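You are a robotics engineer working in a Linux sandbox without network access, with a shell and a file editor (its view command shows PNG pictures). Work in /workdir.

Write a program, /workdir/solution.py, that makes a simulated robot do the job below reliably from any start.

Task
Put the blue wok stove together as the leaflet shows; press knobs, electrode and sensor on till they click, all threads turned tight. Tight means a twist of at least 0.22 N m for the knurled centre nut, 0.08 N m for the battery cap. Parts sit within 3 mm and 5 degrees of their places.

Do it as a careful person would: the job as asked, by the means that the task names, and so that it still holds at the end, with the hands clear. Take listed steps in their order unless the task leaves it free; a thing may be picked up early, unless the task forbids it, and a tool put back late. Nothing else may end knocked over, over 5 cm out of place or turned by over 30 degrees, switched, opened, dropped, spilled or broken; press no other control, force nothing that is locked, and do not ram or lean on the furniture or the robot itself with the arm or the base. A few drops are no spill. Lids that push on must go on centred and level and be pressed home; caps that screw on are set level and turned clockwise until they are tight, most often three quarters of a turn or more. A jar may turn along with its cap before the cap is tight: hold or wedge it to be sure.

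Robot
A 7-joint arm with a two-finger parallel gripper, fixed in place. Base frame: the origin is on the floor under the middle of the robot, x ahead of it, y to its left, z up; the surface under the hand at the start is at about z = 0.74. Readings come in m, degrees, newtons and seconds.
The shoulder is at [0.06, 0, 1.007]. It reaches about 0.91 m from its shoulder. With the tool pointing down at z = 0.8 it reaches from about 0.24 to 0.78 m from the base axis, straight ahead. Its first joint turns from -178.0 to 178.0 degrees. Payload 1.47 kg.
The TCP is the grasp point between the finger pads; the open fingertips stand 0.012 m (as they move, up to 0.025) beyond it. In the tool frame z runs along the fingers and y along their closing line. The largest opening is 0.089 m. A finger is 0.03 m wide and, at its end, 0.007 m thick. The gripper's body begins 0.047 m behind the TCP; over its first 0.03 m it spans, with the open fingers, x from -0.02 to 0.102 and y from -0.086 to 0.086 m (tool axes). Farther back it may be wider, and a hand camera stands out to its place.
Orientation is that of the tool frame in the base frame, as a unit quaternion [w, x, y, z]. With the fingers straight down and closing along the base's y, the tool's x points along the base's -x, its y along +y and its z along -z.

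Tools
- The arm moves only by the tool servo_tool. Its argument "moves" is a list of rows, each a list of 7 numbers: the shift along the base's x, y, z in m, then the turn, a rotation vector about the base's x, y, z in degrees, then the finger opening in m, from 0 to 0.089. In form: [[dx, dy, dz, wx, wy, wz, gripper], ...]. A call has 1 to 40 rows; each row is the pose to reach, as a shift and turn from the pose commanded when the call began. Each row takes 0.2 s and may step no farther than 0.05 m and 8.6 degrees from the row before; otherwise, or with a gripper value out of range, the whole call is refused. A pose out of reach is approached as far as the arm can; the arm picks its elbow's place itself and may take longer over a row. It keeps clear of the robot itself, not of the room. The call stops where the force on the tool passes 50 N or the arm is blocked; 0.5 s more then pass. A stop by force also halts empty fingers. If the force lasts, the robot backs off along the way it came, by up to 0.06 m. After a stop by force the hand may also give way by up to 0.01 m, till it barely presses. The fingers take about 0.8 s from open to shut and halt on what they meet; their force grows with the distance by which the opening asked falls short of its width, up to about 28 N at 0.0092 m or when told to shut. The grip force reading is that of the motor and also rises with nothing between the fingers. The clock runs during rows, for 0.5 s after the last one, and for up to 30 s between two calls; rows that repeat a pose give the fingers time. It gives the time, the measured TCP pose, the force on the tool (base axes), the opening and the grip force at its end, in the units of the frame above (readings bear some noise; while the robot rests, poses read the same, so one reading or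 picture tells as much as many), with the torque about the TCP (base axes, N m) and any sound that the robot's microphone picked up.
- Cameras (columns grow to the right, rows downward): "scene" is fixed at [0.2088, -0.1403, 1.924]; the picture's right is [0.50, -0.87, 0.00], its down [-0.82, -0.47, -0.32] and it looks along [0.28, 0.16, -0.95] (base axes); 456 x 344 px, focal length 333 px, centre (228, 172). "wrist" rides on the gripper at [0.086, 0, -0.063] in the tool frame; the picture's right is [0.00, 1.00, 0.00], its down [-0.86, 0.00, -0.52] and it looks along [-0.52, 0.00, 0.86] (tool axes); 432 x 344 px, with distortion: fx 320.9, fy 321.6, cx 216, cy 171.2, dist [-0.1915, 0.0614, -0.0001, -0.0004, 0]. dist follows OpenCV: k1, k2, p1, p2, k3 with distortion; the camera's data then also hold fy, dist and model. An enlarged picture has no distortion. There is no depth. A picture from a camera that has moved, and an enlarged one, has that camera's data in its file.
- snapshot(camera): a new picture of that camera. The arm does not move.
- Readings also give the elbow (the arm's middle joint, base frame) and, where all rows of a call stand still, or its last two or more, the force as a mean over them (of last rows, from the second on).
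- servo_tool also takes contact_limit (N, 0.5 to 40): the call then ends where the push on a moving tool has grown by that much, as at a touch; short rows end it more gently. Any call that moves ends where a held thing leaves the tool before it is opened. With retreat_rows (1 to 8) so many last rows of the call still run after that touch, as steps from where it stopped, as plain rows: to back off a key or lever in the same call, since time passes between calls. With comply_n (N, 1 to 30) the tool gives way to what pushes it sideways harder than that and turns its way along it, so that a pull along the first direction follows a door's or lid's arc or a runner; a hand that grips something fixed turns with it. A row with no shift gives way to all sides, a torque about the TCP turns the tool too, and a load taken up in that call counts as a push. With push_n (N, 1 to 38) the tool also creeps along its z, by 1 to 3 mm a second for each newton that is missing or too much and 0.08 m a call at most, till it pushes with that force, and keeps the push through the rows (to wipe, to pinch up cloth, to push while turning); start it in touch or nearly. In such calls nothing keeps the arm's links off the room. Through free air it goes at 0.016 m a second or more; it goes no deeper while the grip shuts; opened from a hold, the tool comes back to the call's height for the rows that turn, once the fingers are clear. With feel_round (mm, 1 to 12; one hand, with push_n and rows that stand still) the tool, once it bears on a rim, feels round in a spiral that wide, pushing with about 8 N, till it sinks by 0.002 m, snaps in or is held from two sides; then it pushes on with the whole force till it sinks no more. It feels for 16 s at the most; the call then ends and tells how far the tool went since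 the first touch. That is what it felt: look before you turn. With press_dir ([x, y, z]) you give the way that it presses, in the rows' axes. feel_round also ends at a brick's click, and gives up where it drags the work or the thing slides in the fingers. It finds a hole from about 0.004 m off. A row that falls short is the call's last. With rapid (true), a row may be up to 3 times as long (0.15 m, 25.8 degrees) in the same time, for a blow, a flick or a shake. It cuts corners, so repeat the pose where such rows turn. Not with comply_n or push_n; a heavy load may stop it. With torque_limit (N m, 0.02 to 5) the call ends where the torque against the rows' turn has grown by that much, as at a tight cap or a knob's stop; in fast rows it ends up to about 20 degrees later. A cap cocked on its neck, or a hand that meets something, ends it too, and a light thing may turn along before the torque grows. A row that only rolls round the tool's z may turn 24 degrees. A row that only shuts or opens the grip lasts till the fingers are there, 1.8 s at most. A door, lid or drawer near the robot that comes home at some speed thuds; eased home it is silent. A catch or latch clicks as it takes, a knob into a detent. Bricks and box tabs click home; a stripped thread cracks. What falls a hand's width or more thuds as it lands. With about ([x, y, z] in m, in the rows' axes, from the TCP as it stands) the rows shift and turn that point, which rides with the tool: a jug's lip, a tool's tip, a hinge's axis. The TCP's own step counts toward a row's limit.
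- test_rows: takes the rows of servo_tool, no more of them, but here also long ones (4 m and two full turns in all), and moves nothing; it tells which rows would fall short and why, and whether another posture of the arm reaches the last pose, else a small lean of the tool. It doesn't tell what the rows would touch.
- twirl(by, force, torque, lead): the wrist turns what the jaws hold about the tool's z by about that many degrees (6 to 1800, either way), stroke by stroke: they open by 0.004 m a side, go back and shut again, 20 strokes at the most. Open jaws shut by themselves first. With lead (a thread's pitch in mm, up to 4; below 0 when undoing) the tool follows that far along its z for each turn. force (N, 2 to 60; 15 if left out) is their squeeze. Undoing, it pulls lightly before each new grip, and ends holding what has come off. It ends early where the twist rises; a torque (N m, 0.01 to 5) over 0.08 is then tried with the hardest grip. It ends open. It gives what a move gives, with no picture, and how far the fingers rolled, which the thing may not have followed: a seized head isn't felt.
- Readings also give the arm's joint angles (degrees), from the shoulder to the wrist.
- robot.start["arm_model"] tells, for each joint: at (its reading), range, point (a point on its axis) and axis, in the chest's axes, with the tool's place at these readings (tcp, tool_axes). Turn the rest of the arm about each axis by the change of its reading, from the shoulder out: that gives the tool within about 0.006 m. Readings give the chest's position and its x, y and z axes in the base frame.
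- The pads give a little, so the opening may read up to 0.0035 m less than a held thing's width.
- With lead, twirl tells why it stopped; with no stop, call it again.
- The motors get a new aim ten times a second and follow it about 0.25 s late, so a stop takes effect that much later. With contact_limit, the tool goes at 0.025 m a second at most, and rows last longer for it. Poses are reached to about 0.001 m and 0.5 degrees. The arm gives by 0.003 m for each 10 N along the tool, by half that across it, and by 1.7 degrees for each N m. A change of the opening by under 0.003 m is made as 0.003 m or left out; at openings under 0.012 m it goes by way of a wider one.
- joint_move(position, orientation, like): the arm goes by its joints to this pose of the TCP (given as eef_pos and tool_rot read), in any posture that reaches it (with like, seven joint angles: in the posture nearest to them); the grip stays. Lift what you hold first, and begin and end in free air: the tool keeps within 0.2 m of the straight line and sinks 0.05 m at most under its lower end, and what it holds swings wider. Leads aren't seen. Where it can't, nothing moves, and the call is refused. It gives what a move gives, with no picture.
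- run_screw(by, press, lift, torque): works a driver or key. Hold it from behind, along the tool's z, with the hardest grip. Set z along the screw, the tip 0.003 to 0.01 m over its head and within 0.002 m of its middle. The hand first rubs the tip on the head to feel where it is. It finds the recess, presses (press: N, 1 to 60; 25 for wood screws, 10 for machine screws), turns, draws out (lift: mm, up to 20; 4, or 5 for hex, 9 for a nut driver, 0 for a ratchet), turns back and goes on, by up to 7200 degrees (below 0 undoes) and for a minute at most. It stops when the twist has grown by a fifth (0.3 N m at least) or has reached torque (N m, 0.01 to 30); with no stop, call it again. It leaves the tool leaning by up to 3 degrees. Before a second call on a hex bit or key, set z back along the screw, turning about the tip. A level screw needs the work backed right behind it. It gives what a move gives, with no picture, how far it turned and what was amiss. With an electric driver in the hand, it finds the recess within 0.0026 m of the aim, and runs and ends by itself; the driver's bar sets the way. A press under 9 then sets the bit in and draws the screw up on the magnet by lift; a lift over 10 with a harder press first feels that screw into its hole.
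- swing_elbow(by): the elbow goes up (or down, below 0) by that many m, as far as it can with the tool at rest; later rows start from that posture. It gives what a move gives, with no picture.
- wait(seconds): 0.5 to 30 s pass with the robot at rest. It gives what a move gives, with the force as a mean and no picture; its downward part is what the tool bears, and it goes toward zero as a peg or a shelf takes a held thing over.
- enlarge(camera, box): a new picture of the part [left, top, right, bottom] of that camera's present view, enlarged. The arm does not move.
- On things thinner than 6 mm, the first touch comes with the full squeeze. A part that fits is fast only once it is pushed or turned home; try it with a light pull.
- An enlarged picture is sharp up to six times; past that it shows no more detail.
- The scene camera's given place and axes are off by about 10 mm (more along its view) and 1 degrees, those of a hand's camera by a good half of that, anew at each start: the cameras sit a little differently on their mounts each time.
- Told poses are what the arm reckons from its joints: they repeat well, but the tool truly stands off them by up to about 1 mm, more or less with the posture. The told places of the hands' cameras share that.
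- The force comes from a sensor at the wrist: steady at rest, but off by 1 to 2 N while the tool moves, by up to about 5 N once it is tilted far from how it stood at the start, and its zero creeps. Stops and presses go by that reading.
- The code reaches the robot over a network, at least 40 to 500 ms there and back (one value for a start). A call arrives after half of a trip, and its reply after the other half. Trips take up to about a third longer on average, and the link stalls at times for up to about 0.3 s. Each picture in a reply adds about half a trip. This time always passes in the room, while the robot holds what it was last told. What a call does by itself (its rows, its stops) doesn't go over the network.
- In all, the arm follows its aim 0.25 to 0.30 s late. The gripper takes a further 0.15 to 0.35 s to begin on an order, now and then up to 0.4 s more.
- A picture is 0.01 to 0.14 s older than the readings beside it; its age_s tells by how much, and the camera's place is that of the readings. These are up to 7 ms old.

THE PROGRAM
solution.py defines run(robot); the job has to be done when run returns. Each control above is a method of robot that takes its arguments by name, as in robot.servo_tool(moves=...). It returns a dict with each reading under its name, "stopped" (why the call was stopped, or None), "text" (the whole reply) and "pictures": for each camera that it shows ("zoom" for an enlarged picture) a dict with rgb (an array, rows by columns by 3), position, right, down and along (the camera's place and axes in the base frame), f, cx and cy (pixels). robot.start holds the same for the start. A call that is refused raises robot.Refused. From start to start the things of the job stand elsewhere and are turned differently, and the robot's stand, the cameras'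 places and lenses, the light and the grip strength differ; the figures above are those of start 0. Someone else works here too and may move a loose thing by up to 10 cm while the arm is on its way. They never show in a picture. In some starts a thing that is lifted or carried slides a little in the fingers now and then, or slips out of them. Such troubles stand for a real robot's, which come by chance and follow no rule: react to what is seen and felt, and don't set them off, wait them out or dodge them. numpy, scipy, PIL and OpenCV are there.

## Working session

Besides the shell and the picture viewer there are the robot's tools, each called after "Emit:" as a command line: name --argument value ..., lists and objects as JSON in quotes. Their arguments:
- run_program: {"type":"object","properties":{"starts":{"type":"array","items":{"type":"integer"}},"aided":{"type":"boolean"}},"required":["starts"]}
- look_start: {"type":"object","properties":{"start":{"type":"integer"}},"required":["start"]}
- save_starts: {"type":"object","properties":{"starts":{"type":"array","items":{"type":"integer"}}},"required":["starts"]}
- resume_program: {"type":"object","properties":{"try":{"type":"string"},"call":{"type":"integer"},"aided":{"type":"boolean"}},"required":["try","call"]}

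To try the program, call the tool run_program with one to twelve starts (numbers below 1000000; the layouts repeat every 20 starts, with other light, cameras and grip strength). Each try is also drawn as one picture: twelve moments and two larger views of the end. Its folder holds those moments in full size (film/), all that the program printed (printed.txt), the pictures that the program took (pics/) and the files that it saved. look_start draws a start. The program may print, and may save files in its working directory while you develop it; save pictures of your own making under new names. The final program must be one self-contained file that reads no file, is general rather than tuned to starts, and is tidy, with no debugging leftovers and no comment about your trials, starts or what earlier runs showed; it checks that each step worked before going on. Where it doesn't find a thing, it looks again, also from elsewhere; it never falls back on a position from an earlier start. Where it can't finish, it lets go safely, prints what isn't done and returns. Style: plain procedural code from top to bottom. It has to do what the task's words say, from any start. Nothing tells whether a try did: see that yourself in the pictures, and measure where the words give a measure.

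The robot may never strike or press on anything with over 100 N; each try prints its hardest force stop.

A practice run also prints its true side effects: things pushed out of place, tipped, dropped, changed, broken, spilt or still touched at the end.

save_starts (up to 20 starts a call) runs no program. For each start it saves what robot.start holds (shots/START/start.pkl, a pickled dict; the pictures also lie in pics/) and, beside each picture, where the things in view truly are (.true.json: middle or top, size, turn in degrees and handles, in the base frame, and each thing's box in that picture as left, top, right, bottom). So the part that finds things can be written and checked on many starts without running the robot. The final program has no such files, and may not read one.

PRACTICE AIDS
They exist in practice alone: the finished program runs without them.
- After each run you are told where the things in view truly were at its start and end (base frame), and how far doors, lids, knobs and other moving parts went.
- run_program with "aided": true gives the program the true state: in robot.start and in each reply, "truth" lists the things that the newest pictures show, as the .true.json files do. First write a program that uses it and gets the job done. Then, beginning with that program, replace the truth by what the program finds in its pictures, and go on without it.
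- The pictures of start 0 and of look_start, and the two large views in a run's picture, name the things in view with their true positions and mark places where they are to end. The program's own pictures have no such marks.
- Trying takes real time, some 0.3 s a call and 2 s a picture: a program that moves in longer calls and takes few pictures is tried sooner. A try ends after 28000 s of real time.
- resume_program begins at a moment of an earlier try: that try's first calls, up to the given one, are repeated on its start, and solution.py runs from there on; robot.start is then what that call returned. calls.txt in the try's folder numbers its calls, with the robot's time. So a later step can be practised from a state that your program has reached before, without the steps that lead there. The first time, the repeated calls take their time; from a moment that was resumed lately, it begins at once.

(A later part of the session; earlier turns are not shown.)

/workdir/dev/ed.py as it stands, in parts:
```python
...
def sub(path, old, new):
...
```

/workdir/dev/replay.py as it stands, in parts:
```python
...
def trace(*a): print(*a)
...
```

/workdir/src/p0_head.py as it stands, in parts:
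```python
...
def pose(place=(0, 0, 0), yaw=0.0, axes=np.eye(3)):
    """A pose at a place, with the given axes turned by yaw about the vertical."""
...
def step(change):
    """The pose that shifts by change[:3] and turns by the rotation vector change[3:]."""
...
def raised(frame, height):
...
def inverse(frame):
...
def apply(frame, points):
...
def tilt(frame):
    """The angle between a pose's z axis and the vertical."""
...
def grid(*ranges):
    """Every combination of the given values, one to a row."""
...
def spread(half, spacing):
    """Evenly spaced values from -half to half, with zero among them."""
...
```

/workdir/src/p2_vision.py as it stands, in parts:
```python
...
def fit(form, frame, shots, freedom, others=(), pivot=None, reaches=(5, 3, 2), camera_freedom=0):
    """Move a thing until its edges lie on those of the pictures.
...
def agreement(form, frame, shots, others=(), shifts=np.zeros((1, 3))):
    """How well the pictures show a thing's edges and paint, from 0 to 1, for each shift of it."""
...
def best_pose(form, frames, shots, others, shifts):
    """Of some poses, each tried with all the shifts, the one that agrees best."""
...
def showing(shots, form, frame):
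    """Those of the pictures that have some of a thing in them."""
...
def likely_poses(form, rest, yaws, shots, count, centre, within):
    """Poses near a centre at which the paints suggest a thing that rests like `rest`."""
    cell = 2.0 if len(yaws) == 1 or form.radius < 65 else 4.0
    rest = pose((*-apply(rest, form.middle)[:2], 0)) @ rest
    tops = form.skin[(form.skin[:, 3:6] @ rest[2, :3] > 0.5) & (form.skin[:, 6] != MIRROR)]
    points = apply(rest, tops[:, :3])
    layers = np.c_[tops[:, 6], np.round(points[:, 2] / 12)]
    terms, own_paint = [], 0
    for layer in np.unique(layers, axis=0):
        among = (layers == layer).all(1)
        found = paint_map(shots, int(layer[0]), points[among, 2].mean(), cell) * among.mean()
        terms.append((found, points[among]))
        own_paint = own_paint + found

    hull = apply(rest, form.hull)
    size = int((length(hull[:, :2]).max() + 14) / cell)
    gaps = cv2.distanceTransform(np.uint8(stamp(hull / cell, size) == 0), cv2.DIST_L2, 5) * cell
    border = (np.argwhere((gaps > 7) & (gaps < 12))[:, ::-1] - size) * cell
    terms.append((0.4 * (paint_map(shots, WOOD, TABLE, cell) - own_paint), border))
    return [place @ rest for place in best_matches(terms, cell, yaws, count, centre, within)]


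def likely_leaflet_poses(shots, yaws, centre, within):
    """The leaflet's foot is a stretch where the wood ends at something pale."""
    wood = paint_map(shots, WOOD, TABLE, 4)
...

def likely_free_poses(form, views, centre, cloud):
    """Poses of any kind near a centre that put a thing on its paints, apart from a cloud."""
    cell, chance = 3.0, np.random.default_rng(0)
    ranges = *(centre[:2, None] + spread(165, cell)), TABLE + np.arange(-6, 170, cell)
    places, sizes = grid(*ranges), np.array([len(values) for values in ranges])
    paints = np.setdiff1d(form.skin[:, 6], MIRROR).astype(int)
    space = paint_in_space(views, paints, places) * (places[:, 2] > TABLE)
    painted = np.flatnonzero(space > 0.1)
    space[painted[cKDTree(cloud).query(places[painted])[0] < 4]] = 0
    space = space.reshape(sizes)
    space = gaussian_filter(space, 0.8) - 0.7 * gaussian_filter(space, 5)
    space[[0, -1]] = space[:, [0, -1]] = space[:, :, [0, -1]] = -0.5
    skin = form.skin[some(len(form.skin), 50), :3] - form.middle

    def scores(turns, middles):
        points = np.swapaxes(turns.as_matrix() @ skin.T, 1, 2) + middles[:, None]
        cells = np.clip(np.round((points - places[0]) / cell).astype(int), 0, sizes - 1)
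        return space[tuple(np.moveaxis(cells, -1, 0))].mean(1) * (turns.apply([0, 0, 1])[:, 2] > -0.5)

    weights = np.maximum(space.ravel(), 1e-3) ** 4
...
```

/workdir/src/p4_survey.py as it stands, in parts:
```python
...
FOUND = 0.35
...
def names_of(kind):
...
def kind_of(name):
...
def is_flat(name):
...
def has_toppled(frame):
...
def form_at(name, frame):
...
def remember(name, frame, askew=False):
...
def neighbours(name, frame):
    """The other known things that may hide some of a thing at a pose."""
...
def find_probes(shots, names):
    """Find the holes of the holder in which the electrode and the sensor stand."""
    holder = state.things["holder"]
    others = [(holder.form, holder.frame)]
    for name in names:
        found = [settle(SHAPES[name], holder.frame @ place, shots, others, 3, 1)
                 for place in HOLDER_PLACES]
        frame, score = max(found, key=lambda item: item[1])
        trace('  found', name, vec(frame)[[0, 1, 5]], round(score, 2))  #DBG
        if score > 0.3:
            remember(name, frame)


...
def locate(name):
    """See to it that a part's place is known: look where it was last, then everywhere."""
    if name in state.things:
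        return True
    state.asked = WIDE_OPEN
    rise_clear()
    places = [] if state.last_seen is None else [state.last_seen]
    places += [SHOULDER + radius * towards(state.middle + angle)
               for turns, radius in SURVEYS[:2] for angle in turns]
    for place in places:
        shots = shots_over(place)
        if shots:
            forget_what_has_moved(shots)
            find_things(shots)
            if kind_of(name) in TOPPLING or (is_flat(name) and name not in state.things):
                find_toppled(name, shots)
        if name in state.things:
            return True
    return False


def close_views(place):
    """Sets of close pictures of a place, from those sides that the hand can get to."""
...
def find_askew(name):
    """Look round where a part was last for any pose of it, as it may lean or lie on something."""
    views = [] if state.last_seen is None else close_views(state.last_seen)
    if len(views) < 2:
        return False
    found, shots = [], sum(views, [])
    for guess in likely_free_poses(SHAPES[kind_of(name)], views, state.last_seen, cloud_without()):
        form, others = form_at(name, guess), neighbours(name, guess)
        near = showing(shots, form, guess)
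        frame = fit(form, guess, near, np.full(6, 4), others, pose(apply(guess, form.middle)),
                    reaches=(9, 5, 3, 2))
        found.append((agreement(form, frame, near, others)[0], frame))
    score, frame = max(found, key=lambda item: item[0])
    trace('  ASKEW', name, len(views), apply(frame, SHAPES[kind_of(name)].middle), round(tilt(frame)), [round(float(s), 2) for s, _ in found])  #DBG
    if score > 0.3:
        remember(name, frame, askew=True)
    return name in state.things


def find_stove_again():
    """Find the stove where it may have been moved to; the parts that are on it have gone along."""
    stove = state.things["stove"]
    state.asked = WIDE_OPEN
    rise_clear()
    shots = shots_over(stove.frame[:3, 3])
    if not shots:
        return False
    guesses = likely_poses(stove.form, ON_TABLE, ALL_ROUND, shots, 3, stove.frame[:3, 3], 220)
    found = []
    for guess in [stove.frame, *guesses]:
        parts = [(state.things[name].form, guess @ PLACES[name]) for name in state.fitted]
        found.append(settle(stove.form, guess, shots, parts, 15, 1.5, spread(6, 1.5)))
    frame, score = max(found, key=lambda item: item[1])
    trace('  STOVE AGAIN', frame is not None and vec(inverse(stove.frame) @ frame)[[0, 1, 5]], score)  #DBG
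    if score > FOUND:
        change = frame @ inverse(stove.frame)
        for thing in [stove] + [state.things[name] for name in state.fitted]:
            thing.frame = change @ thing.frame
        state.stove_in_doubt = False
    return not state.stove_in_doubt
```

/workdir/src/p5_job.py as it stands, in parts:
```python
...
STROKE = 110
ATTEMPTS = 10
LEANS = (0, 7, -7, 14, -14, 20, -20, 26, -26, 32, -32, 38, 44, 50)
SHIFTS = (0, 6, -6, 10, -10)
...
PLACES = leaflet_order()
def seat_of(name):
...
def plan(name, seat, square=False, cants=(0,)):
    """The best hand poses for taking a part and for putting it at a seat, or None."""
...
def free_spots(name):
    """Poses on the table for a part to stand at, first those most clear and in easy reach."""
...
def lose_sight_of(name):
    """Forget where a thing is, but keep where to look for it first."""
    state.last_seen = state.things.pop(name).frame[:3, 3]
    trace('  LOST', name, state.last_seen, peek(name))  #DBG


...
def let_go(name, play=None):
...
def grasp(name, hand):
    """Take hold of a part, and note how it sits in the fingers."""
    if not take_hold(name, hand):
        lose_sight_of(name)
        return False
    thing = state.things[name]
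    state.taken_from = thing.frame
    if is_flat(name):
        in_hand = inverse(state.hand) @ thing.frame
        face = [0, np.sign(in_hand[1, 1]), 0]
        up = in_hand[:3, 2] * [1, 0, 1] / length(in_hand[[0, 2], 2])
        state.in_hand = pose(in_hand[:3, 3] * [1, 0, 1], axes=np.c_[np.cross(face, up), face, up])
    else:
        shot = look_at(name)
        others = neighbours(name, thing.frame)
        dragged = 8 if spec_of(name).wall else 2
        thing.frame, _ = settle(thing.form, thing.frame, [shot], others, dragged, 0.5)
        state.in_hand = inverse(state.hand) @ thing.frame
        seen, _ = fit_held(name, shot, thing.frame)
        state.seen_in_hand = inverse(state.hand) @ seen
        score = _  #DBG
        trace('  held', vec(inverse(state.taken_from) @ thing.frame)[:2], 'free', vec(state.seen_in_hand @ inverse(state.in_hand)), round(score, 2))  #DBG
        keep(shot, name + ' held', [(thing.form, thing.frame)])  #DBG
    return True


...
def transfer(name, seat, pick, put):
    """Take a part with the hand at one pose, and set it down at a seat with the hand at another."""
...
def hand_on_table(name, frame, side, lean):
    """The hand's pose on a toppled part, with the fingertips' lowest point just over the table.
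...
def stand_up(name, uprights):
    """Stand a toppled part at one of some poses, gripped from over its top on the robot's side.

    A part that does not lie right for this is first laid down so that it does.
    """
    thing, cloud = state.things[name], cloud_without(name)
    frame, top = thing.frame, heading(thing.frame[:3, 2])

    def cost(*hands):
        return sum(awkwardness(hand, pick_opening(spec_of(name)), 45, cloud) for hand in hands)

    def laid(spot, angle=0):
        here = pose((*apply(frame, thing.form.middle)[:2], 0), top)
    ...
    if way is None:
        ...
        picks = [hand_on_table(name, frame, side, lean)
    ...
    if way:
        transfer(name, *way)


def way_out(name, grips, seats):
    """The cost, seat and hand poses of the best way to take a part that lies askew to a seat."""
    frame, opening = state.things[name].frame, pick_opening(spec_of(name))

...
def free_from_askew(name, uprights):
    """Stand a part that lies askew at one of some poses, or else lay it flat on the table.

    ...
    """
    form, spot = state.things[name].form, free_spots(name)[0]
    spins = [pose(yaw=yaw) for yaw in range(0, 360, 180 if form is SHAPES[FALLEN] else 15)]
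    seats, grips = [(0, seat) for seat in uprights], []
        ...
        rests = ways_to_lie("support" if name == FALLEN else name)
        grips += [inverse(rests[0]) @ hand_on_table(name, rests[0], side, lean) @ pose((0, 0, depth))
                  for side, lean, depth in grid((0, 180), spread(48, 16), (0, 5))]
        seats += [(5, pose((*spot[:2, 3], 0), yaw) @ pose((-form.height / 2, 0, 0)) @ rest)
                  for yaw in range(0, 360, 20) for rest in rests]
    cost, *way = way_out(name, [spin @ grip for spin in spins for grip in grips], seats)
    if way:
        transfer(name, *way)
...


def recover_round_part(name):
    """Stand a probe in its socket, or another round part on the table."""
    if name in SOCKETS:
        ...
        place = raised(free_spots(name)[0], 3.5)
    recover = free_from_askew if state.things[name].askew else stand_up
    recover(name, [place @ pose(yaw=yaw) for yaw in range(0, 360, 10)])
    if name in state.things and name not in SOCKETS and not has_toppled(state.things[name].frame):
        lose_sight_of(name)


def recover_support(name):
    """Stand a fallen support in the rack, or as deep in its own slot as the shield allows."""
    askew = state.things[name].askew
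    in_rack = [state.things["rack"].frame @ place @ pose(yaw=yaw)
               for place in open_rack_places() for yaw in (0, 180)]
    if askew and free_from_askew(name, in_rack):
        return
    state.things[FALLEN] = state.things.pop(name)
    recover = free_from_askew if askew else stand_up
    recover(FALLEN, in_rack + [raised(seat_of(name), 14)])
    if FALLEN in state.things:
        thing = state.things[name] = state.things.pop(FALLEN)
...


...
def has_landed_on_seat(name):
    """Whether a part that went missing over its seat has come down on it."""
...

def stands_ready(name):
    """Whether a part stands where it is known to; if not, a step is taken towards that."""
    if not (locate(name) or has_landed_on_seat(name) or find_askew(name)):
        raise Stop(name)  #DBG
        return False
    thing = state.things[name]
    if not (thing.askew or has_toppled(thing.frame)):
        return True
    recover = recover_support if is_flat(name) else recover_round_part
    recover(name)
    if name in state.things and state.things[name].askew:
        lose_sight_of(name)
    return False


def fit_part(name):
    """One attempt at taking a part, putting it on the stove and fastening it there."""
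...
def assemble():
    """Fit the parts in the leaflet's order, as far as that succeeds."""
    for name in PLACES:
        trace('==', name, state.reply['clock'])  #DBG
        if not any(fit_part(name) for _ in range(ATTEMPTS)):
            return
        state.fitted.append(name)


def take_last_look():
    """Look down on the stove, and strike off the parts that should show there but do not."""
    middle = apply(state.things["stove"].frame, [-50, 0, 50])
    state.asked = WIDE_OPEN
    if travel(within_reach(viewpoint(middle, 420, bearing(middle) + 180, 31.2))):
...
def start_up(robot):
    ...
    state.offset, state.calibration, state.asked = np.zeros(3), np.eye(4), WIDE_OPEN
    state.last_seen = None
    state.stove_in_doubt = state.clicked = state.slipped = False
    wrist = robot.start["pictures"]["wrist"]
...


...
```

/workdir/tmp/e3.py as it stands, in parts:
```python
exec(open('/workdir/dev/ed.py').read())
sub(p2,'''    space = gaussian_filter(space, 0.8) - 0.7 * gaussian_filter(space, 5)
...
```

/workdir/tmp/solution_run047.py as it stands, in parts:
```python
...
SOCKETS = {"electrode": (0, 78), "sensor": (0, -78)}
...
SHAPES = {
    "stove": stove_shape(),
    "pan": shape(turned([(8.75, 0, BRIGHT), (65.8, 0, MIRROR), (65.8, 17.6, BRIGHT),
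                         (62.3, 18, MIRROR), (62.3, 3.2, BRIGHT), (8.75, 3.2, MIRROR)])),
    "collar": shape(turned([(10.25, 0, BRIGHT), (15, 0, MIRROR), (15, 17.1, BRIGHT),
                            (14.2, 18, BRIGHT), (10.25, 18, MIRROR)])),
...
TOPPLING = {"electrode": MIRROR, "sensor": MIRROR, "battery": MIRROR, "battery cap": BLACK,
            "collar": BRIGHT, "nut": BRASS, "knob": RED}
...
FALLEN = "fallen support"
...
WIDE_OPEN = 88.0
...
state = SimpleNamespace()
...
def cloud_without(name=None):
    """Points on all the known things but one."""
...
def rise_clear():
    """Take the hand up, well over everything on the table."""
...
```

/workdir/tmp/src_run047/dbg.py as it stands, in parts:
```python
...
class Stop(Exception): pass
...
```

```bash
cd /workdir && cat src/dbg.py; cat dev/build.py; cat tmp/x_drops.py; cat dev/drops.sh; cat dev/askew.py; cat dev/ed.py; cat dev/replay.py; ls runs | tail -40
```

```text
# ---- debugging (not part of the final program)
import pickle, time, resource
np.set_printoptions(precision=2, suppress=True, linewidth=200)
_LOG = dict(pictures=[], kept=[], lines=[])
_TRUE = {'wok stove body': 'stove', 'drip pan': 'pan', 'air collar': 'collar', 'burner body': 'burner', 'large flame ring': 'large ring', 'small flame ring': 'small ring', 'burner cap': 'burner cap', 'wind shield': 'shield', 'igniter battery': 'battery', 'pan support': 'support', 'knurled centre nut': 'nut', 'spark electrode': 'electrode', 'flame sensor': 'sensor', 'battery cap': 'battery cap', 'valve knob': 'knob'}
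def vec(T): return np.r_[T[:3, 3], Rotation.from_matrix(T[:3, :3]).as_rotvec(degrees=True)]
def trace(*a):
    with open('trace.txt', 'a') as f: print(*a, file=f)
def log_call(r):
    import sys
    f = sys._getframe(2); who = []
    while f and len(who) < 5: who.append(f.f_code.co_name); f = f.f_back
    with open('replies.txt', 'a') as o: print(r['clock'], '<'.join(w for w in who if w not in ('follow', 'move')), np.round(vec(state.hand)[:3] - [0, 0, TABLE], 1), round(hand_yaw(state.hand)), r['ft_force'], r['wrist_torque'], round(state.opening, 1), (r.get('stopped') or '')[:110], file=o)
def record(picture):
    _LOG['pictures'].append(None)
    with open('pictures.pkl', 'ab') as f: f.write(pickle.dumps(dict(picture, truth=state.truth, cal=state.calibration, wood=getattr(state, 'wood', None), things={k: t.frame for k, t in state.things.items()})))
def keep(shot, label, things):
    _LOG['kept'].append((len(_LOG['pictures']) - 1, label, [([k for k, v in SHAPES.items() if v is f][0], T) for f, T in things]))
def truth_gap(name, frame):
    mid = apply(frame, SHAPES[kind_of(name)].middle)
    c = [t for t in state.truth or [] if _TRUE.get(t['name']) == kind_of(name)]
    if not c: return ''
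    t = min(c, key=lambda t: length(np.array(t['centre']) * 1000 - mid))
    return 'TRUE %s tilt %s z %s' % (np.array(t['centre']) * 1000 - mid, t['tilt'], [round(z * 1000 - TABLE) for z in t['foot_top_z']])
class Stop(Exception): pass
def peek(name):
    if state.truth is None: return ''
    r = state.robot.snapshot(camera='scene')
    return [(np.round(np.array(t['centre']) * 1000 - [0, 0, TABLE]), 'tilt', t['tilt']) for t in r.get('truth') or [] if _TRUE.get(t['name']) == kind_of(name)]
def finale():
    if state.truth is None or 'stove' not in state.things: return
    stove = state.things['stove'].frame
    swing(viewpoint(apply(stove, [-35, 0, 50]), 400, bearing(stove[:3, 3]) + 180, 20))
    T = {(t['name'], tuple(t['centre'])): t for cam in ('scene', 'wrist') for t in state.robot.snapshot(camera=cam).get('truth') or []}.values()
    c = [np.array(t['centre']) * 1000 for t in T if t['name'] == 'wok stove body'][0]
    frame = pose((*(c + 26 * stove[:3, 0])[:2], TABLE), heading(stove[:3, 0]))
    out = []
    for name, place in PLACES.items():
        mid = apply(frame @ place, SHAPES[kind_of(name)].middle)
        c = [t for t in T if _TRUE.get(t['name']) == kind_of(name)]
        if not c: out.append(name + ':?'); continue
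        t = min(c, key=lambda t: length(np.array(t['centre']) * 1000 - mid))
        d = np.array(t['centre']) * 1000 - mid
        if length(d) > 1.9 or t['tilt'] > 1: out.append('%s:%s/%s' % (name, np.round(d, 1).tolist(), t['tilt']))
    trace('FINAL', ' '.join(out))
_run = run
def run(robot):
    import traceback
    try: _run(robot)
    except Stop as e:
        trace('STOP', e); print('STOP', e)
    except Exception:
        trace(traceback.format_exc()); print('CRASH', traceback.format_exc()[-600:])
    finally:
        trace('END', state.reply['clock'], 'cpu', round(time.process_time()), 'MB', resource.getrusage(0).ru_maxrss // 1024)
        pickle.dump(_LOG, open('log.pkl', 'wb'))
import sys,glob,re
src=''.join(open(p).read() for p in sorted(glob.glob('/workdir/src/p[0-9]*.py')))
if len(sys.argv)>1 and sys.argv[1]=='final':
    src=''.join(l for l in src.splitlines(True) if '#DBG' not in l)
else:
    src+=open('/workdir/src/dbg.py').read()
    for extra in sys.argv[1:]: src+=open(extra).read()
src=re.sub(r'\n{4,}','\n\n\n',src)
compile(src,'solution.py','exec')
open('/workdir/solution.py','w').write(src); print(len(src.splitlines()),'lines')

rng = np.random.default_rng()
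SURVEYS_ALL = SURVEYS
def true_near(name, place):
    c = [t for t in state.seen_truth if _TRUE.get(t['name']) == kind_of(name)]
    others = [apply(t.frame, t.form.middle) for k, t in state.things.items() if k != name and kind_of(k) == kind_of(name)]
    c = [t for t in c if all(length(np.array(t['centre']) * 1000 - o) > 7 for o in others)]
    return min(c, key=lambda t: length(np.array(t['centre']) * 1000 - place), default=None)
_tp = take_picture
def take_picture(box):
    p = _tp(box); state.seen_truth = getattr(state, 'seen_truth', []) + (state.truth or []); return p
def drop_along(path, at):
    rows = [[*((aim - state.hand)[:3, 3] / 1000), *turn_between(state.hand, aim), 0.0 if i < at else min(88, state.opening + 6) / 1000] for i, aim in enumerate(path)]
    state.asked = min(88, state.opening + 6)
    note(state.robot.servo_tool(moves=np.array(rows).tolist()))
def drop_one(name, put):
    comes_free(35, 15)
    if not holding(): return 'real'
    h = rng.uniform(0, 60)
    start = pose(np.r_[rng.normal(0, 4, 2), h]) @ state.hand
    move(within_reach(start))
    v = np.r_[rng.normal(0, 3, 2), 10] if rng.random() < .6 else towards(heading((put - state.hand)[:3, 3])) * rng.uniform(5, 25)
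    way = [within_reach(pose(v * k) @ state.hand) for k in (1, 2, 3, 4)]
    if not all(clearance(w, state.opening + 6, cloud_without(name)) > 5 for w in way) or h < 50 and v[2] == 0 and is_flat(name): way = [pose((0, 0, 10 * k)) @ state.hand for k in (1, 2, 3)]
    drop_along(way + way[-1:] * 3, 0)
    return f'{h:.0f}/{length(v[:2]):.0f}'
_fa = find_askew
def find_askew(name):
    state.seen_truth = []; n0 = len(_LOG['pictures']); last = state.last_seen
    ok = _fa(name); t = true_near(name, last); th = state.things.get(name)
    trace('SEARCH', name, '| pics', n0, len(_LOG['pictures']), '| last', last.tolist(), '| true', t and ((np.array(t['centre']) * 1000).tolist(), t['tilt']), '| found', th and (round(tilt(th.frame)), t and round(float(length(apply(th.frame, th.form.middle) - np.array(t['centre']) * 1000)), 1)))
    return ok
def _run(robot):
    global SURVEYS
    start_up(robot); look_over_table()
    for name in DROPS:
        if name not in state.things or has_toppled(state.things[name].frame): continue
        hands = plan(name, seat_of(name), square=name in TIGHT)
        if not hands or not grasp(name, hands[0]): trace('SKIP', name); continue
        how = drop_one(name, hands[1])
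        state.things[name].frame = state.hand @ state.in_hand
        lose_sight_of(name); robot.wait(seconds=1)
        trace('DROP', name, how)
        b = bearing(state.last_seen) - state.middle
        SURVEYS = (((b - 18, b + 18), 450), ((), 0))
        steps = []
        for k in range(5):
            try: ok = stands_ready(name)
            except Stop: steps.append('none'); ok = False; break
            if ok: break
            steps.append(name in state.things and round(tilt(state.things[name].frame)))
        trace('RESULT', name, ok, steps, name in state.things and truth_gap(name, state.things[name].frame))
        if not ok and is_flat(name): DROPS[:] = [n if not is_flat(n) else '' for n in DROPS]
DROPS = ['support 1', 'electrode', 'support 2', 'sensor', 'support 1', 'support 3', 'burner cap', 'support 4', 'support 2', 'support 3']
for f in runs/$1_*/trace.txt; do echo "#### $f"; grep "^DROP\|^SKIP\|Traceback\|Error\|^RESULT\|^SEARCH\|ASKEW\|WAY OUT\|STAND UP\|EASE" $f | sed -E 's/\| last \[[^]]*\] //; s/([0-9]\.[0-9])[0-9]{3,}/\1/g; s/np.float64//g' | cut -c1-190; done
"""offline test of the free search on stored views: python3 dev/askew.py RUN [RUN..]"""
exec(open('/workdir/dev/replay.py').read())
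import re
def cases(run):
    for f in sorted(glob.glob(f'/workdir/runs/{run}_*/trace.txt')):
        seen=set()
        for l in open(f):
            m=re.match(r'SEARCH (.*?) \| pics (\d+) (\d+) \| last (.*?) \| true (.*?) \| found',l)
            if m and eval(m[5]):
                true=eval(m[5]); key=(m[1],tuple(np.round(np.array(true[0])/5)))
                if key not in seen and length(np.array(true[0])-eval(m[4]))[()]<260: seen.add(key); yield f.split('/')[-2],m[1],int(m[2]),int(m[3]),np.array(eval(m[4])),np.array(true[0]),true[1]
def setup(d,name,a,b,last):
    global close_views
    P=load_log(d)['pictures'][a:b]; shots=[restore(p) for p in P]
    state.things.pop(name,None); state.last_seen=last; state.fitted=[]
    views=[shots[i:i+4] for i in range(0,len(shots),4)]; close_views=lambda place: views
    return views
def crop(z,c,things,half=110):
    u=project(z,c[None])[0]; im=draw(z,things,2)
    return cv2.resize(np.pad(im,((400,400),(400,400),(0,0)))[int(2*u[1])+400-2*half:int(2*u[1])+400+2*half,int(2*u[0])+400-2*half:int(2*u[0])+400+2*half],(320,320),interpolation=cv2.INTER_AREA)
def best_shot(view,c): return max(view,key=lambda z: min(project(z,c[None])[0].min(),(z.size-project(z,c[None])[0]).min()))
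if __name__=='__main__' and len(sys.argv)>1:
    ims=[]
    for run in sys.argv[1:]:
        for d,name,a,b,last,true,tl in cases(run):
            views=setup(d,name,a,b,last); t=time.time(); print('--',d,name,a,true,tl); find_askew(name); th=state.things.get(name)
            print('     ->',th and (np.round(apply(th.frame,th.form.middle)-true,1),round(tilt(th.frame))),round(time.time()-t),'s')
            ims+=[crop(best_shot(v,true),true,[(th.form,th.frame)] if th else []) for v in (views[0],views[len(views)//2])]
    mont(ims,4 if len(ims)<=12 else 6,'/workdir/tmp/o.png')
p0,p1,p2,p3,p4,p5=['/workdir/src/'+n for n in ('p0_head.py','p1_shapes.py','p2_vision.py','p3_motion.py','p4_survey.py','p5_job.py')]
def sub(path, old, new):
    s=open(path).read()
    assert s.count(old)==1, (path, old, s.count(old))
    open(path,'w').write(s.replace(old,new))
"""replays saved pictures of a final-build run"""
exec(open('/workdir/dev/off.py').read())
import json
from PIL import Image
def load_job_dbg():
    src=''.join(l for p in ('p4_survey.py','p5_job.py') for l in open('/workdir/src/'+p) if '#DBG' not in l or ('trace(' in l and 'truth_gap' not in l and 'peek' not in l and 'state.reply' not in l) or 'info = ' in l)
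    exec(compile(src,'job','exec'),globals())
def trace(*a): print(*a)
def keep(*a): pass
load_job_dbg()
def pic(d,n,opening=88.8):
    f=glob.glob(f'/workdir/runs/{d}/pics/{n:03d}_zoom.png')[0]
    p=json.load(open(f[:-3]+'json')); p['rgb']=np.array(Image.open(f).convert('RGB')); p['opening']=opening; return p
def numbers(d): return sorted(int(os.path.basename(f).split('_')[0]) for f in glob.glob(f'/workdir/runs/{d}/pics/*_zoom.png'))
def shot_of(d,n,opening=88.8):
    p=pic(d,n,opening); s=ready(p); s.rgb=p['rgb']; return s
def begin(d):
    cache=f'/workdir/tmp/replay_{d}.pkl'
    state.things,state.fitted,state.last_seen,state.calibration={}, [], None, np.eye(4)
    if os.path.exists(cache):
        state.calibration,state.wood,T=pickle.load(open(cache,'rb'))
        for k,f in T.items(): remember(k,f)
        return
    N=numbers(d)[:32]
    state.wood=wood_tint([pic(d,n) for n in N[:16]])
    views=[[shot_of(d,n) for n in N[i:i+4]] for i in range(0,32,4)]
    remember('stove',calibrate(views,find_stove(views[:4])))
    find_things(sum(views[:4],[]))
    pickle.dump((state.calibration,state.wood,{k:t.frame for k,t in state.things.items()}),open(cache,'wb'))
045_start9
046_start174
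046_start175
046_start176
046_start177
046_start178
046_start179
046_start180
046_start181
046_start182
046_start183
046_start184
046_start185
047_start186
047_start187
047_start188
047_start189
047_start190
047_start191
047_start192
047_start193
047_start194
047_start195
047_start196
047_start197
048_start191
049_start0
049_start1
049_start2
049_start3
049_start4
049_start5
049_start6
049_start7
050_start10
050_start11
050_start12
050_start13
050_start8
050_start9
```

```bash
cd /workdir && cat > tmp/e.py <<'EOF'
exec(open('/workdir/dev/ed.py').read())
sub(p2, '''centre, within)]



def paint_in_space''', '''centre, within)]


def paint_in_space''')
sub(p2, '''        return space[tuple(np.moveaxis(cells, -1, 0))].mean(1) * (turns.apply([0, 0, 1])[:, 2] > -0.5)
''', '''        right_way_up = turns.apply([0, 0, 1])[:, 2] > -0.5
        return space[tuple(np.moveaxis(cells, -1, 0))].mean(1) * right_way_up
''')
sub(p4, '''    found, shots = [], sum(views, [])
    for guess in likely_free_poses(SHAPES[kind_of(name)], views, state.last_seen, cloud_without()):
''', '''    form, shots, found = SHAPES[kind_of(name)], sum(views, []), []
    guesses = likely_free_poses(form, views, state.last_seen, cloud_without())
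    if kind_of(name) in TOPPLING:
        guesses += [guess @ step([0, 0, form.height, 180, 0, 0]) for guess in guesses]
    for guess in guesses:
''')
EOF
python3 tmp/e.py && time python3 dev/askew.py 050 2>&1 | cut -c1-250
```

```text
-- 050_start10 sensor 90 [ 507. -183.  766.] 90
  ASKEW sensor 7 [ 510.16 -192.14  766.88] 84 [0.2, 0.21, 0.29, 0.3, 0.27, 0.29, 0.2, 0.29, 0.2, 0.16, 0.27, 0.26, 0.23, 0.19, 0.28, 0.27, 0.26, 0.29, 0.18, 0.25, 0.19, 0.19, 0.32, 0.25]
     -> (array([ 3.2, -9.1,  0.9]), 84) 7 s
-- 050_start10 support 1 156 [ 639. -281.  765.] 69
  ASKEW support 1 7 [ 640.05 -282.28  765.37] 69 [0.54, 0.54, 0.54, 0.54, 0.54, 0.54, 0.54, 0.2, 0.27, 0.54, 0.25, 0.19]
     -> (array([ 1.1, -1.3,  0.4]), 69) 6 s
-- 050_start8 support 1 70 [ 182. -567.  822.] 19
  ASKEW support 1 7 [ 182.33 -567.28  821.02] 19 [0.66, 0.38, 0.66, 0.37, 0.37, 0.33, 0.35, 0.35, 0.66, 0.66, 0.31, 0.66]
     -> (array([ 0.3, -0.3, -1. ]), 19) 7 s
-- 050_start9 electrode 125 [ 550. -231.  758.] 128
  ASKEW electrode 7 [ 550.34 -229.56  757.25] 128 [0.61, 0.59, 0.37, 0.42, 0.29, 0.22, 0.6, 0.45, 0.14, 0.58, 0.18, 0.11, 0.64, 0.63, 0.63, 0.36, 0.43, 0.35, 0.64, 0.62, 0.14, 0.63, 0.13, 0.17]
     -> (array([ 0.3,  1.4, -0.8]), 128) 5 s
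real	0m31.329s
user	0m34.237s
sys	0m0.857s
```

View /workdir/tmp/o.png

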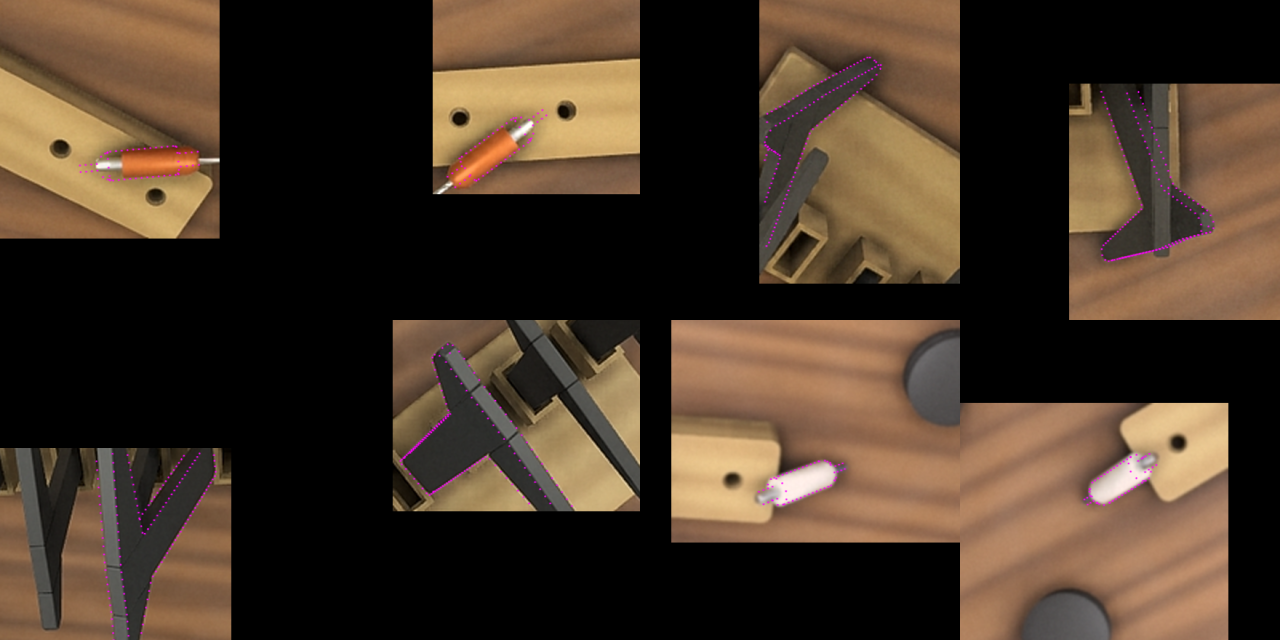

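```bash
cd /workdir && cat > tmp/e.py <<'EOF'
exec(open('/workdir/dev/ed.py').read())
sub(p4, '''        frame = fit(form, guess, near, np.full(6, 4), others, pose(apply(guess, form.middle)),
                    reaches=(9, 5, 3, 2))
''', '''        shifts = grid(spread(3, 1.5), spread(3, 1.5), spread(12, 1.5)) @ guess[:3, :3].T
        frame = best_pose(form, [guess], near, others, shifts)
        frame = fit(form, frame, near, np.full(6, 4), others, pose(apply(frame, form.middle)),
                    reaches=(9, 5, 3, 2))
''')
EOF
python3 tmp/e.py && time python3 dev/askew.py 050 2>&1 | cut -c1-250
```

```text
-- 050_start10 sensor 90 [ 507. -183.  766.] 90
  ASKEW sensor 7 [ 507.64 -183.44  766.41] 92 [0.42, 0.41, 0.56, 0.54, 0.55, 0.53, 0.42, 0.54, 0.43, 0.42, 0.55, 0.57, 0.54, 0.53, 0.44, 0.41, 0.44, 0.43, 0.55, 0.43, 0.54, 0.54, 0.44, 0.43]
     -> (array([ 0.6, -0.4,  0.4]), 92) 10 s
-- 050_start10 support 1 156 [ 639. -281.  765.] 69
  ASKEW support 1 7 [ 640.05 -282.28  765.37] 69 [0.54, 0.54, 0.54, 0.54, 0.54, 0.54, 0.54, 0.15, 0.27, 0.54, 0.3, 0.18]
     -> (array([ 1.1, -1.3,  0.4]), 69) 9 s
-- 050_start8 support 1 70 [ 182. -567.  822.] 19
  ASKEW support 1 7 [ 182.32 -567.27  821.02] 19 [0.66, 0.37, 0.4, 0.37, 0.36, 0.34, 0.34, 0.36, 0.49, 0.66, 0.38, 0.65]
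     -> (array([ 0.3, -0.3, -1. ]), 19) 10 s
-- 050_start9 electrode 125 [ 550. -231.  758.] 128
  ASKEW electrode 7 [ 550.36 -229.68  757.35] 128 [0.61, 0.59, 0.37, 0.6, 0.37, 0.6, 0.6, 0.58, 0.63, 0.58, 0.63, 0.63, 0.64, 0.63, 0.63, 0.64, 0.62, 0.64, 0.64, 0.62, 0.59, 0.63, 0.6, 0.59]
     -> (array([ 0.4,  1.3, -0.6]), 128) 6 s
real	0m41.331s
user	0m43.442s
sys	0m0.914s
```

```bash
cd /workdir && cat > tmp/e.py <<'EOF'
exec(open('/workdir/dev/ed.py').read())
sub(p4, '''    if score > 0.3:
        remember(name, frame, askew=True)''', '''    if score > FOUND:
        remember(name, frame, askew=True)''')
sub(p5, '''ATTEMPTS = 10
''', '''ROUNDS, ATTEMPTS = 3, 4
''')
sub(p5, '''    state.last_seen = state.things.pop(name).frame[:3, 3]
''', '''    state.last_seen = state.things.pop(name).frame[:3, 3]
    state.losses += 1
''')
sub(p5, '''    state.taken_from = thing.frame
''', '''    state.taken_from, state.losses = thing.frame, 0
''')
sub(p5, '''    state.last_seen = None
''', '''    state.last_seen, state.losses = None, 0
''')
sub(p5, '''    A part that does not lie right for this is first laid down so that it does.
''', '''    A part that does not lie right for this is first laid down so that it does. Tells if there is
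    a way to do either.
''')
sub(p5, '''    if way:
        transfer(name, *way)


def way_out''', '''    if way:
        transfer(name, *way)
    return bool(way)


def way_out''')
sub(p5, '''    form, spot = state.things[name].form, free_spots(name)[0]
''', '''    state.things[name].askew = True
    form, spot = state.things[name].form, free_spots(name)[0]
''')
sub(p5, '''        grips += [inverse(rests[0]) @ hand_on_table(name, rests[0], side, lean) @ pose((0, 0, depth))
                  for side, lean, depth in grid((0, 180), spread(48, 16), (0, 5))]
''', '''        grips += [inverse(rests[0]) @ hand_on_table(name, rests[0], side, lean) @ pose((0, 0, deep))
                  for side, lean, deep in grid((0, 180), spread(48, 16), (0, 5))]
''')
sub(p5, '''    cost, *way = way_out(name, [spin @ grip for spin in spins for grip in grips], seats)
''', '''    _, *way = way_out(name, [spin @ grip for spin in spins for grip in grips], seats)
''')
sub(p5, '''def recover_round_part(name):
''', '''def set_right(name, uprights):
    if state.things[name].askew or not stand_up(name, uprights):
        free_from_askew(name, uprights)


def recover_round_part(name):
''')
sub(p5, '''    recover = free_from_askew if state.things[name].askew else stand_up
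    recover(name, [place @ pose(yaw=yaw) for yaw in range(0, 360, 10)])
''', '''    set_right(name, [place @ pose(yaw=yaw) for yaw in range(0, 360, 10)])
''')
sub(p5, '''    askew = state.things[name].askew
    in_rack''', '''    in_rack''')
sub(p5, '''    if askew and free_from_askew(name, in_rack):
''', '''    if state.things[name].askew and free_from_askew(name, in_rack):
''')
sub(p5, '''    recover = free_from_askew if askew else stand_up
    recover(FALLEN, in_rack + [raised(seat_of(name), 14)])
''', '''    set_right(FALLEN, in_rack + [raised(seat_of(name), 14)])
''')
sub(p5, '''def stands_ready(name):
    """Whether a part stands where it is known to; if not, a step is taken towards that."""
    if not (locate(name) or has_landed_on_seat(name) or find_askew(name)):
        raise Stop(name)  #DBG
        return False
    thing = state.things[name]
    if not (thing.askew or has_toppled(thing.frame)):
        return True
    recover = recover_support if is_flat(name) else recover_round_part
    recover(name)
    if name in state.things and state.things[name].askew:
        lose_sight_of(name)
    return False
''', '''def find_again(name):
    """Search for a part; one that keeps getting lost may not be lying the way it seems to."""
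    searches = [locate, has_landed_on_seat, find_askew]
    if state.losses and state.losses % 2 == 0:
        searches.reverse()
    return any(search(name) for search in searches)


def stands_ready(name):
    """Whether a part stands where it is known to; if not, a step is taken towards that."""
    if name in state.things and state.things[name].askew:
        lose_sight_of(name)
    if name not in state.things and not find_again(name):
        trace('  NOT FOUND', name)  #DBG
        return False
    thing = state.things[name]
    if not (thing.askew or has_toppled(thing.frame)):
        return True
    if is_flat(name):
        recover_support(name)
    else:
        recover_round_part(name)
    return False
''')
sub(p4, '''    """See to it that a part's place is known: look where it was last, then everywhere."""
    if name in state.things:
        return True
''', '''    """Look for a part that stands or lies on the table: where it was last, then everywhere."""
''')
sub(p5, '''    """Fit the parts in the leaflet's order, as far as that succeeds."""
    for name in PLACES:
        trace('==', name, state.reply['clock'])  #DBG
        if not any(fit_part(name) for _ in range(ATTEMPTS)):
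            return
        state.fitted.append(name)
''', '''    """Fit the parts in the leaflet's order, as far as that succeeds.

    Parts of one kind take turns, as one of them may be in the way of another.
    """
    for kind in dict.fromkeys(map(kind_of, PLACES)):
        for name in names_of(kind) * ROUNDS:
            if name not in state.fitted: trace('==', name, state.reply['clock'])  #DBG
            if name not in state.fitted and any(fit_part(name) for _ in range(ATTEMPTS)):
                state.fitted.append(name)
        if not set(names_of(kind)) <= set(state.fitted):
            return
''')
EOF
python3 tmp/e.py && python3 dev/build.py final && python3 dev/lint.py 100; cat dev/lint.py | head -30
```

```text
2239 lines
undefined set()
state never read set() never set set()
import ast,re,sys
src=open('/workdir/solution.py').read(); tree=ast.parse(src)
names=[n.id for n in ast.walk(tree) if isinstance(n,ast.Name) and isinstance(n.ctx,ast.Load)]
for n in tree.body:
    if isinstance(n,ast.FunctionDef) and n.name not in names and n.name!='run': print('unused def',n.name)
    if isinstance(n,ast.Assign):
        for t in ast.walk(n.targets[0]):
            if isinstance(t,ast.Name) and t.id not in names: print('unused const',t.id)
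for f in [n for n in ast.walk(tree) if isinstance(n,ast.FunctionDef)]:
    loads={n.id for n in ast.walk(f) if isinstance(n,ast.Name) and isinstance(n.ctx,ast.Load)}
    stores={n.id for n in ast.walk(f) if isinstance(n,ast.Name) and isinstance(n.ctx,ast.Store)}|{a.arg for a in f.args.args}
    for s in stores-loads-{'_'}: print('unused local',f.name,s)
import builtins
defined={n.name for n in ast.walk(tree) if isinstance(n,ast.FunctionDef)}|{n.id for n in ast.walk(tree) if isinstance(n,ast.Name) and isinstance(n.ctx,ast.Store)}|{a.arg for a in ast.walk(tree) if isinstance(a,ast.arg)}|{(a.asname or a.name) for n in ast.walk(tree) if isinstance(n,(ast.Import,ast.ImportFrom)) for a in n.names}|set(dir(builtins))|{n.name for n in ast.walk(tree) if isinstance(n,ast.ExceptHandler)}
print('undefined',set(names)-defined)
at=[(n.attr,type(n.ctx).__name__) for n in ast.walk(tree) if isinstance(n,ast.Attribute) and isinstance(n.value,ast.Name) and n.value.id=='state']
print('state never read',{a for a,c in at if c=='Store'}-{a for a,c in at if c=='Load'},'never set',{a for a,c in at if c=='Load'}-{a for a,c in at if c=='Store'})
for i,l in enumerate(src.splitlines(),1):
    if len(l)>int(sys.argv[1]) : print(i,len(l),l.strip()[:70])
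```

```bash
cd /workdir && cat > tmp/e.py <<'EOF'
exec(open('/workdir/dev/ed.py').read())
sub(p4, '''    state.asked = WIDE_OPEN
    rise_clear()
    places = [] if state.last_seen''', '''    places = [] if state.last_seen''')
sub(p5, '''    searches = [locate, has_landed_on_seat, find_askew]
''', '''    state.asked = WIDE_OPEN
    rise_clear()
    searches = [locate, has_landed_on_seat, find_askew]
''')
s=open(p4).read()
a=s.index('def find_askew(name):'); b=s.index('def find_stove_again():')
s=s[:a]+'''def find_askew(name):
    """Look round where a part was last for any pose of it, as it may lean or lie on something."""
    views = [] if state.last_seen is None else close_views(state.last_seen)
    if len(views) < 2:
        return False
    form, known, best = SHAPES[kind_of(name)], cKDTree(cloud_without()), FOUND
    guesses = likely_free_poses(form, views, state.last_seen, known)
    if kind_of(name) in TOPPLING:
        guesses += [guess @ step([0, 0, form.height, 180, 0, 0]) for guess in guesses]
    scores = []  #DBG
    for guess in guesses:
        form, others = form_at(name, guess), neighbours(name, guess)
        shots = showing(sum(views, []), form, guess)
        shifts = grid(spread(3, 1.5), spread(3, 1.5), spread(12, 1.5)) @ guess[:3, :3].T
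        frame = best_pose(form, [guess], shots, others, shifts)
        frame = fit(form, frame, shots, np.full(6, 4), others, pose(apply(frame, form.middle)),
                    reaches=(9, 5, 3, 2))
        score = agreement(form, frame, shots, others)[0]
        scores.append(round(float(score), 2))  #DBG
        if score > best and np.percentile(known.query(apply(frame, form.hull))[0], 80) > 4:
            best = score
            remember(name, frame, askew=True)
    trace('  ASKEW', name, len(views), name in state.things and (apply(state.things[name].frame, form.middle), round(tilt(state.things[name].frame))), round(best, 2), sorted(scores)[::-4])  #DBG
    return name in state.things


'''+s[b:]
open(p4,'w').write(s)
sub(p2, '''def likely_free_poses(form, views, centre, cloud):
    """Poses of any kind near a centre that put a thing on its paints, apart from a cloud."""''','''def likely_free_poses(form, views, centre, known):
    """Poses of any kind near a centre that put a thing on its paints, apart from known points."""''')
sub(p2, 'cKDTree(cloud).query(places[painted])', 'known.query(places[painted])')
EOF
python3 tmp/e.py && python3 dev/build.py final && python3 dev/lint.py 100; python3 dev/askew.py 050 2>&1 | cut -c1-250
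python3 - <<'EOF'
s=open('/workdir/tmp/x_drops.py').read()
s=s.replace('''        for k in range(5):
            try: ok = stands_ready(name)
            except Stop: steps.append('none'); ok = False; break
            if ok: break
''','''        for k in range(6):
            ok = stands_ready(name)
            if ok and is_flat(name) or ok and name in SOCKETS:
                hands = plan(name, seat_of(name))
                if not hands: steps.append('noplan'); ok = False; break
                ok = grasp(name, hands[0])
                if ok: let_go(name)
            if ok or steps[-2:] == [False, False] and name not in state.things and k > 2: break
''')
open('/workdir/tmp/x_drops.py','w').write(s)
EOF
python3 dev/build.py tmp/x_drops.py
```

```text
2239 lines
undefined set()
state never read set() never set set()
-- 050_start10 sensor 90 [ 507. -183.  766.] 90
Traceback (most recent call last):
  File "/workdir/dev/askew.py", line 26, in <module>
    views=setup(d,name,a,b,last); t=time.time(); print('--',d,name,a,true,tl); find_askew(name); th=state.things.get(name)
                                                                               ~~~~~~~~~~^^^^^^
  File "job", line 392, in find_askew
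NameError: name 'scores' is not defined. Did you mean: 'score'?
2410 lines
```

```bash
cd /workdir && sed -i "s/or 'info = ' in l)/or 'info = ' in l or 'scores' in l)/" dev/replay.py && python3 dev/askew.py 050 2>&1 | cut -c1-250
```

```text
-- 050_start10 sensor 90 [ 507. -183.  766.] 90
  ASKEW sensor 7 (array([ 507.64, -183.44,  766.41]), 92) 0.57 [0.57, 0.55, 0.54, 0.44, 0.43, 0.42]
     -> (array([ 0.6, -0.4,  0.4]), 92) 9 s
-- 050_start10 support 1 156 [ 639. -281.  765.] 69
  ASKEW support 1 7 (array([ 640.05, -282.28,  765.37]), 69) 0.54 [0.54, 0.54, 0.3]
     -> (array([ 1.1, -1.3,  0.4]), 69) 8 s
-- 050_start8 support 1 70 [ 182. -567.  822.] 19
  ASKEW support 1 7 (array([ 182.32, -567.27,  821.02]), 19) 0.66 [0.66, 0.4, 0.36]
     -> (array([ 0.3, -0.3, -1. ]), 19) 9 s
-- 050_start9 electrode 125 [ 550. -231.  758.] 128
  ASKEW electrode 7 (array([ 550.36, -229.68,  757.35]), 128) 0.64 [0.64, 0.63, 0.63, 0.61, 0.6, 0.58]
     -> (array([ 0.4,  1.3, -0.6]), 128) 6 s
```

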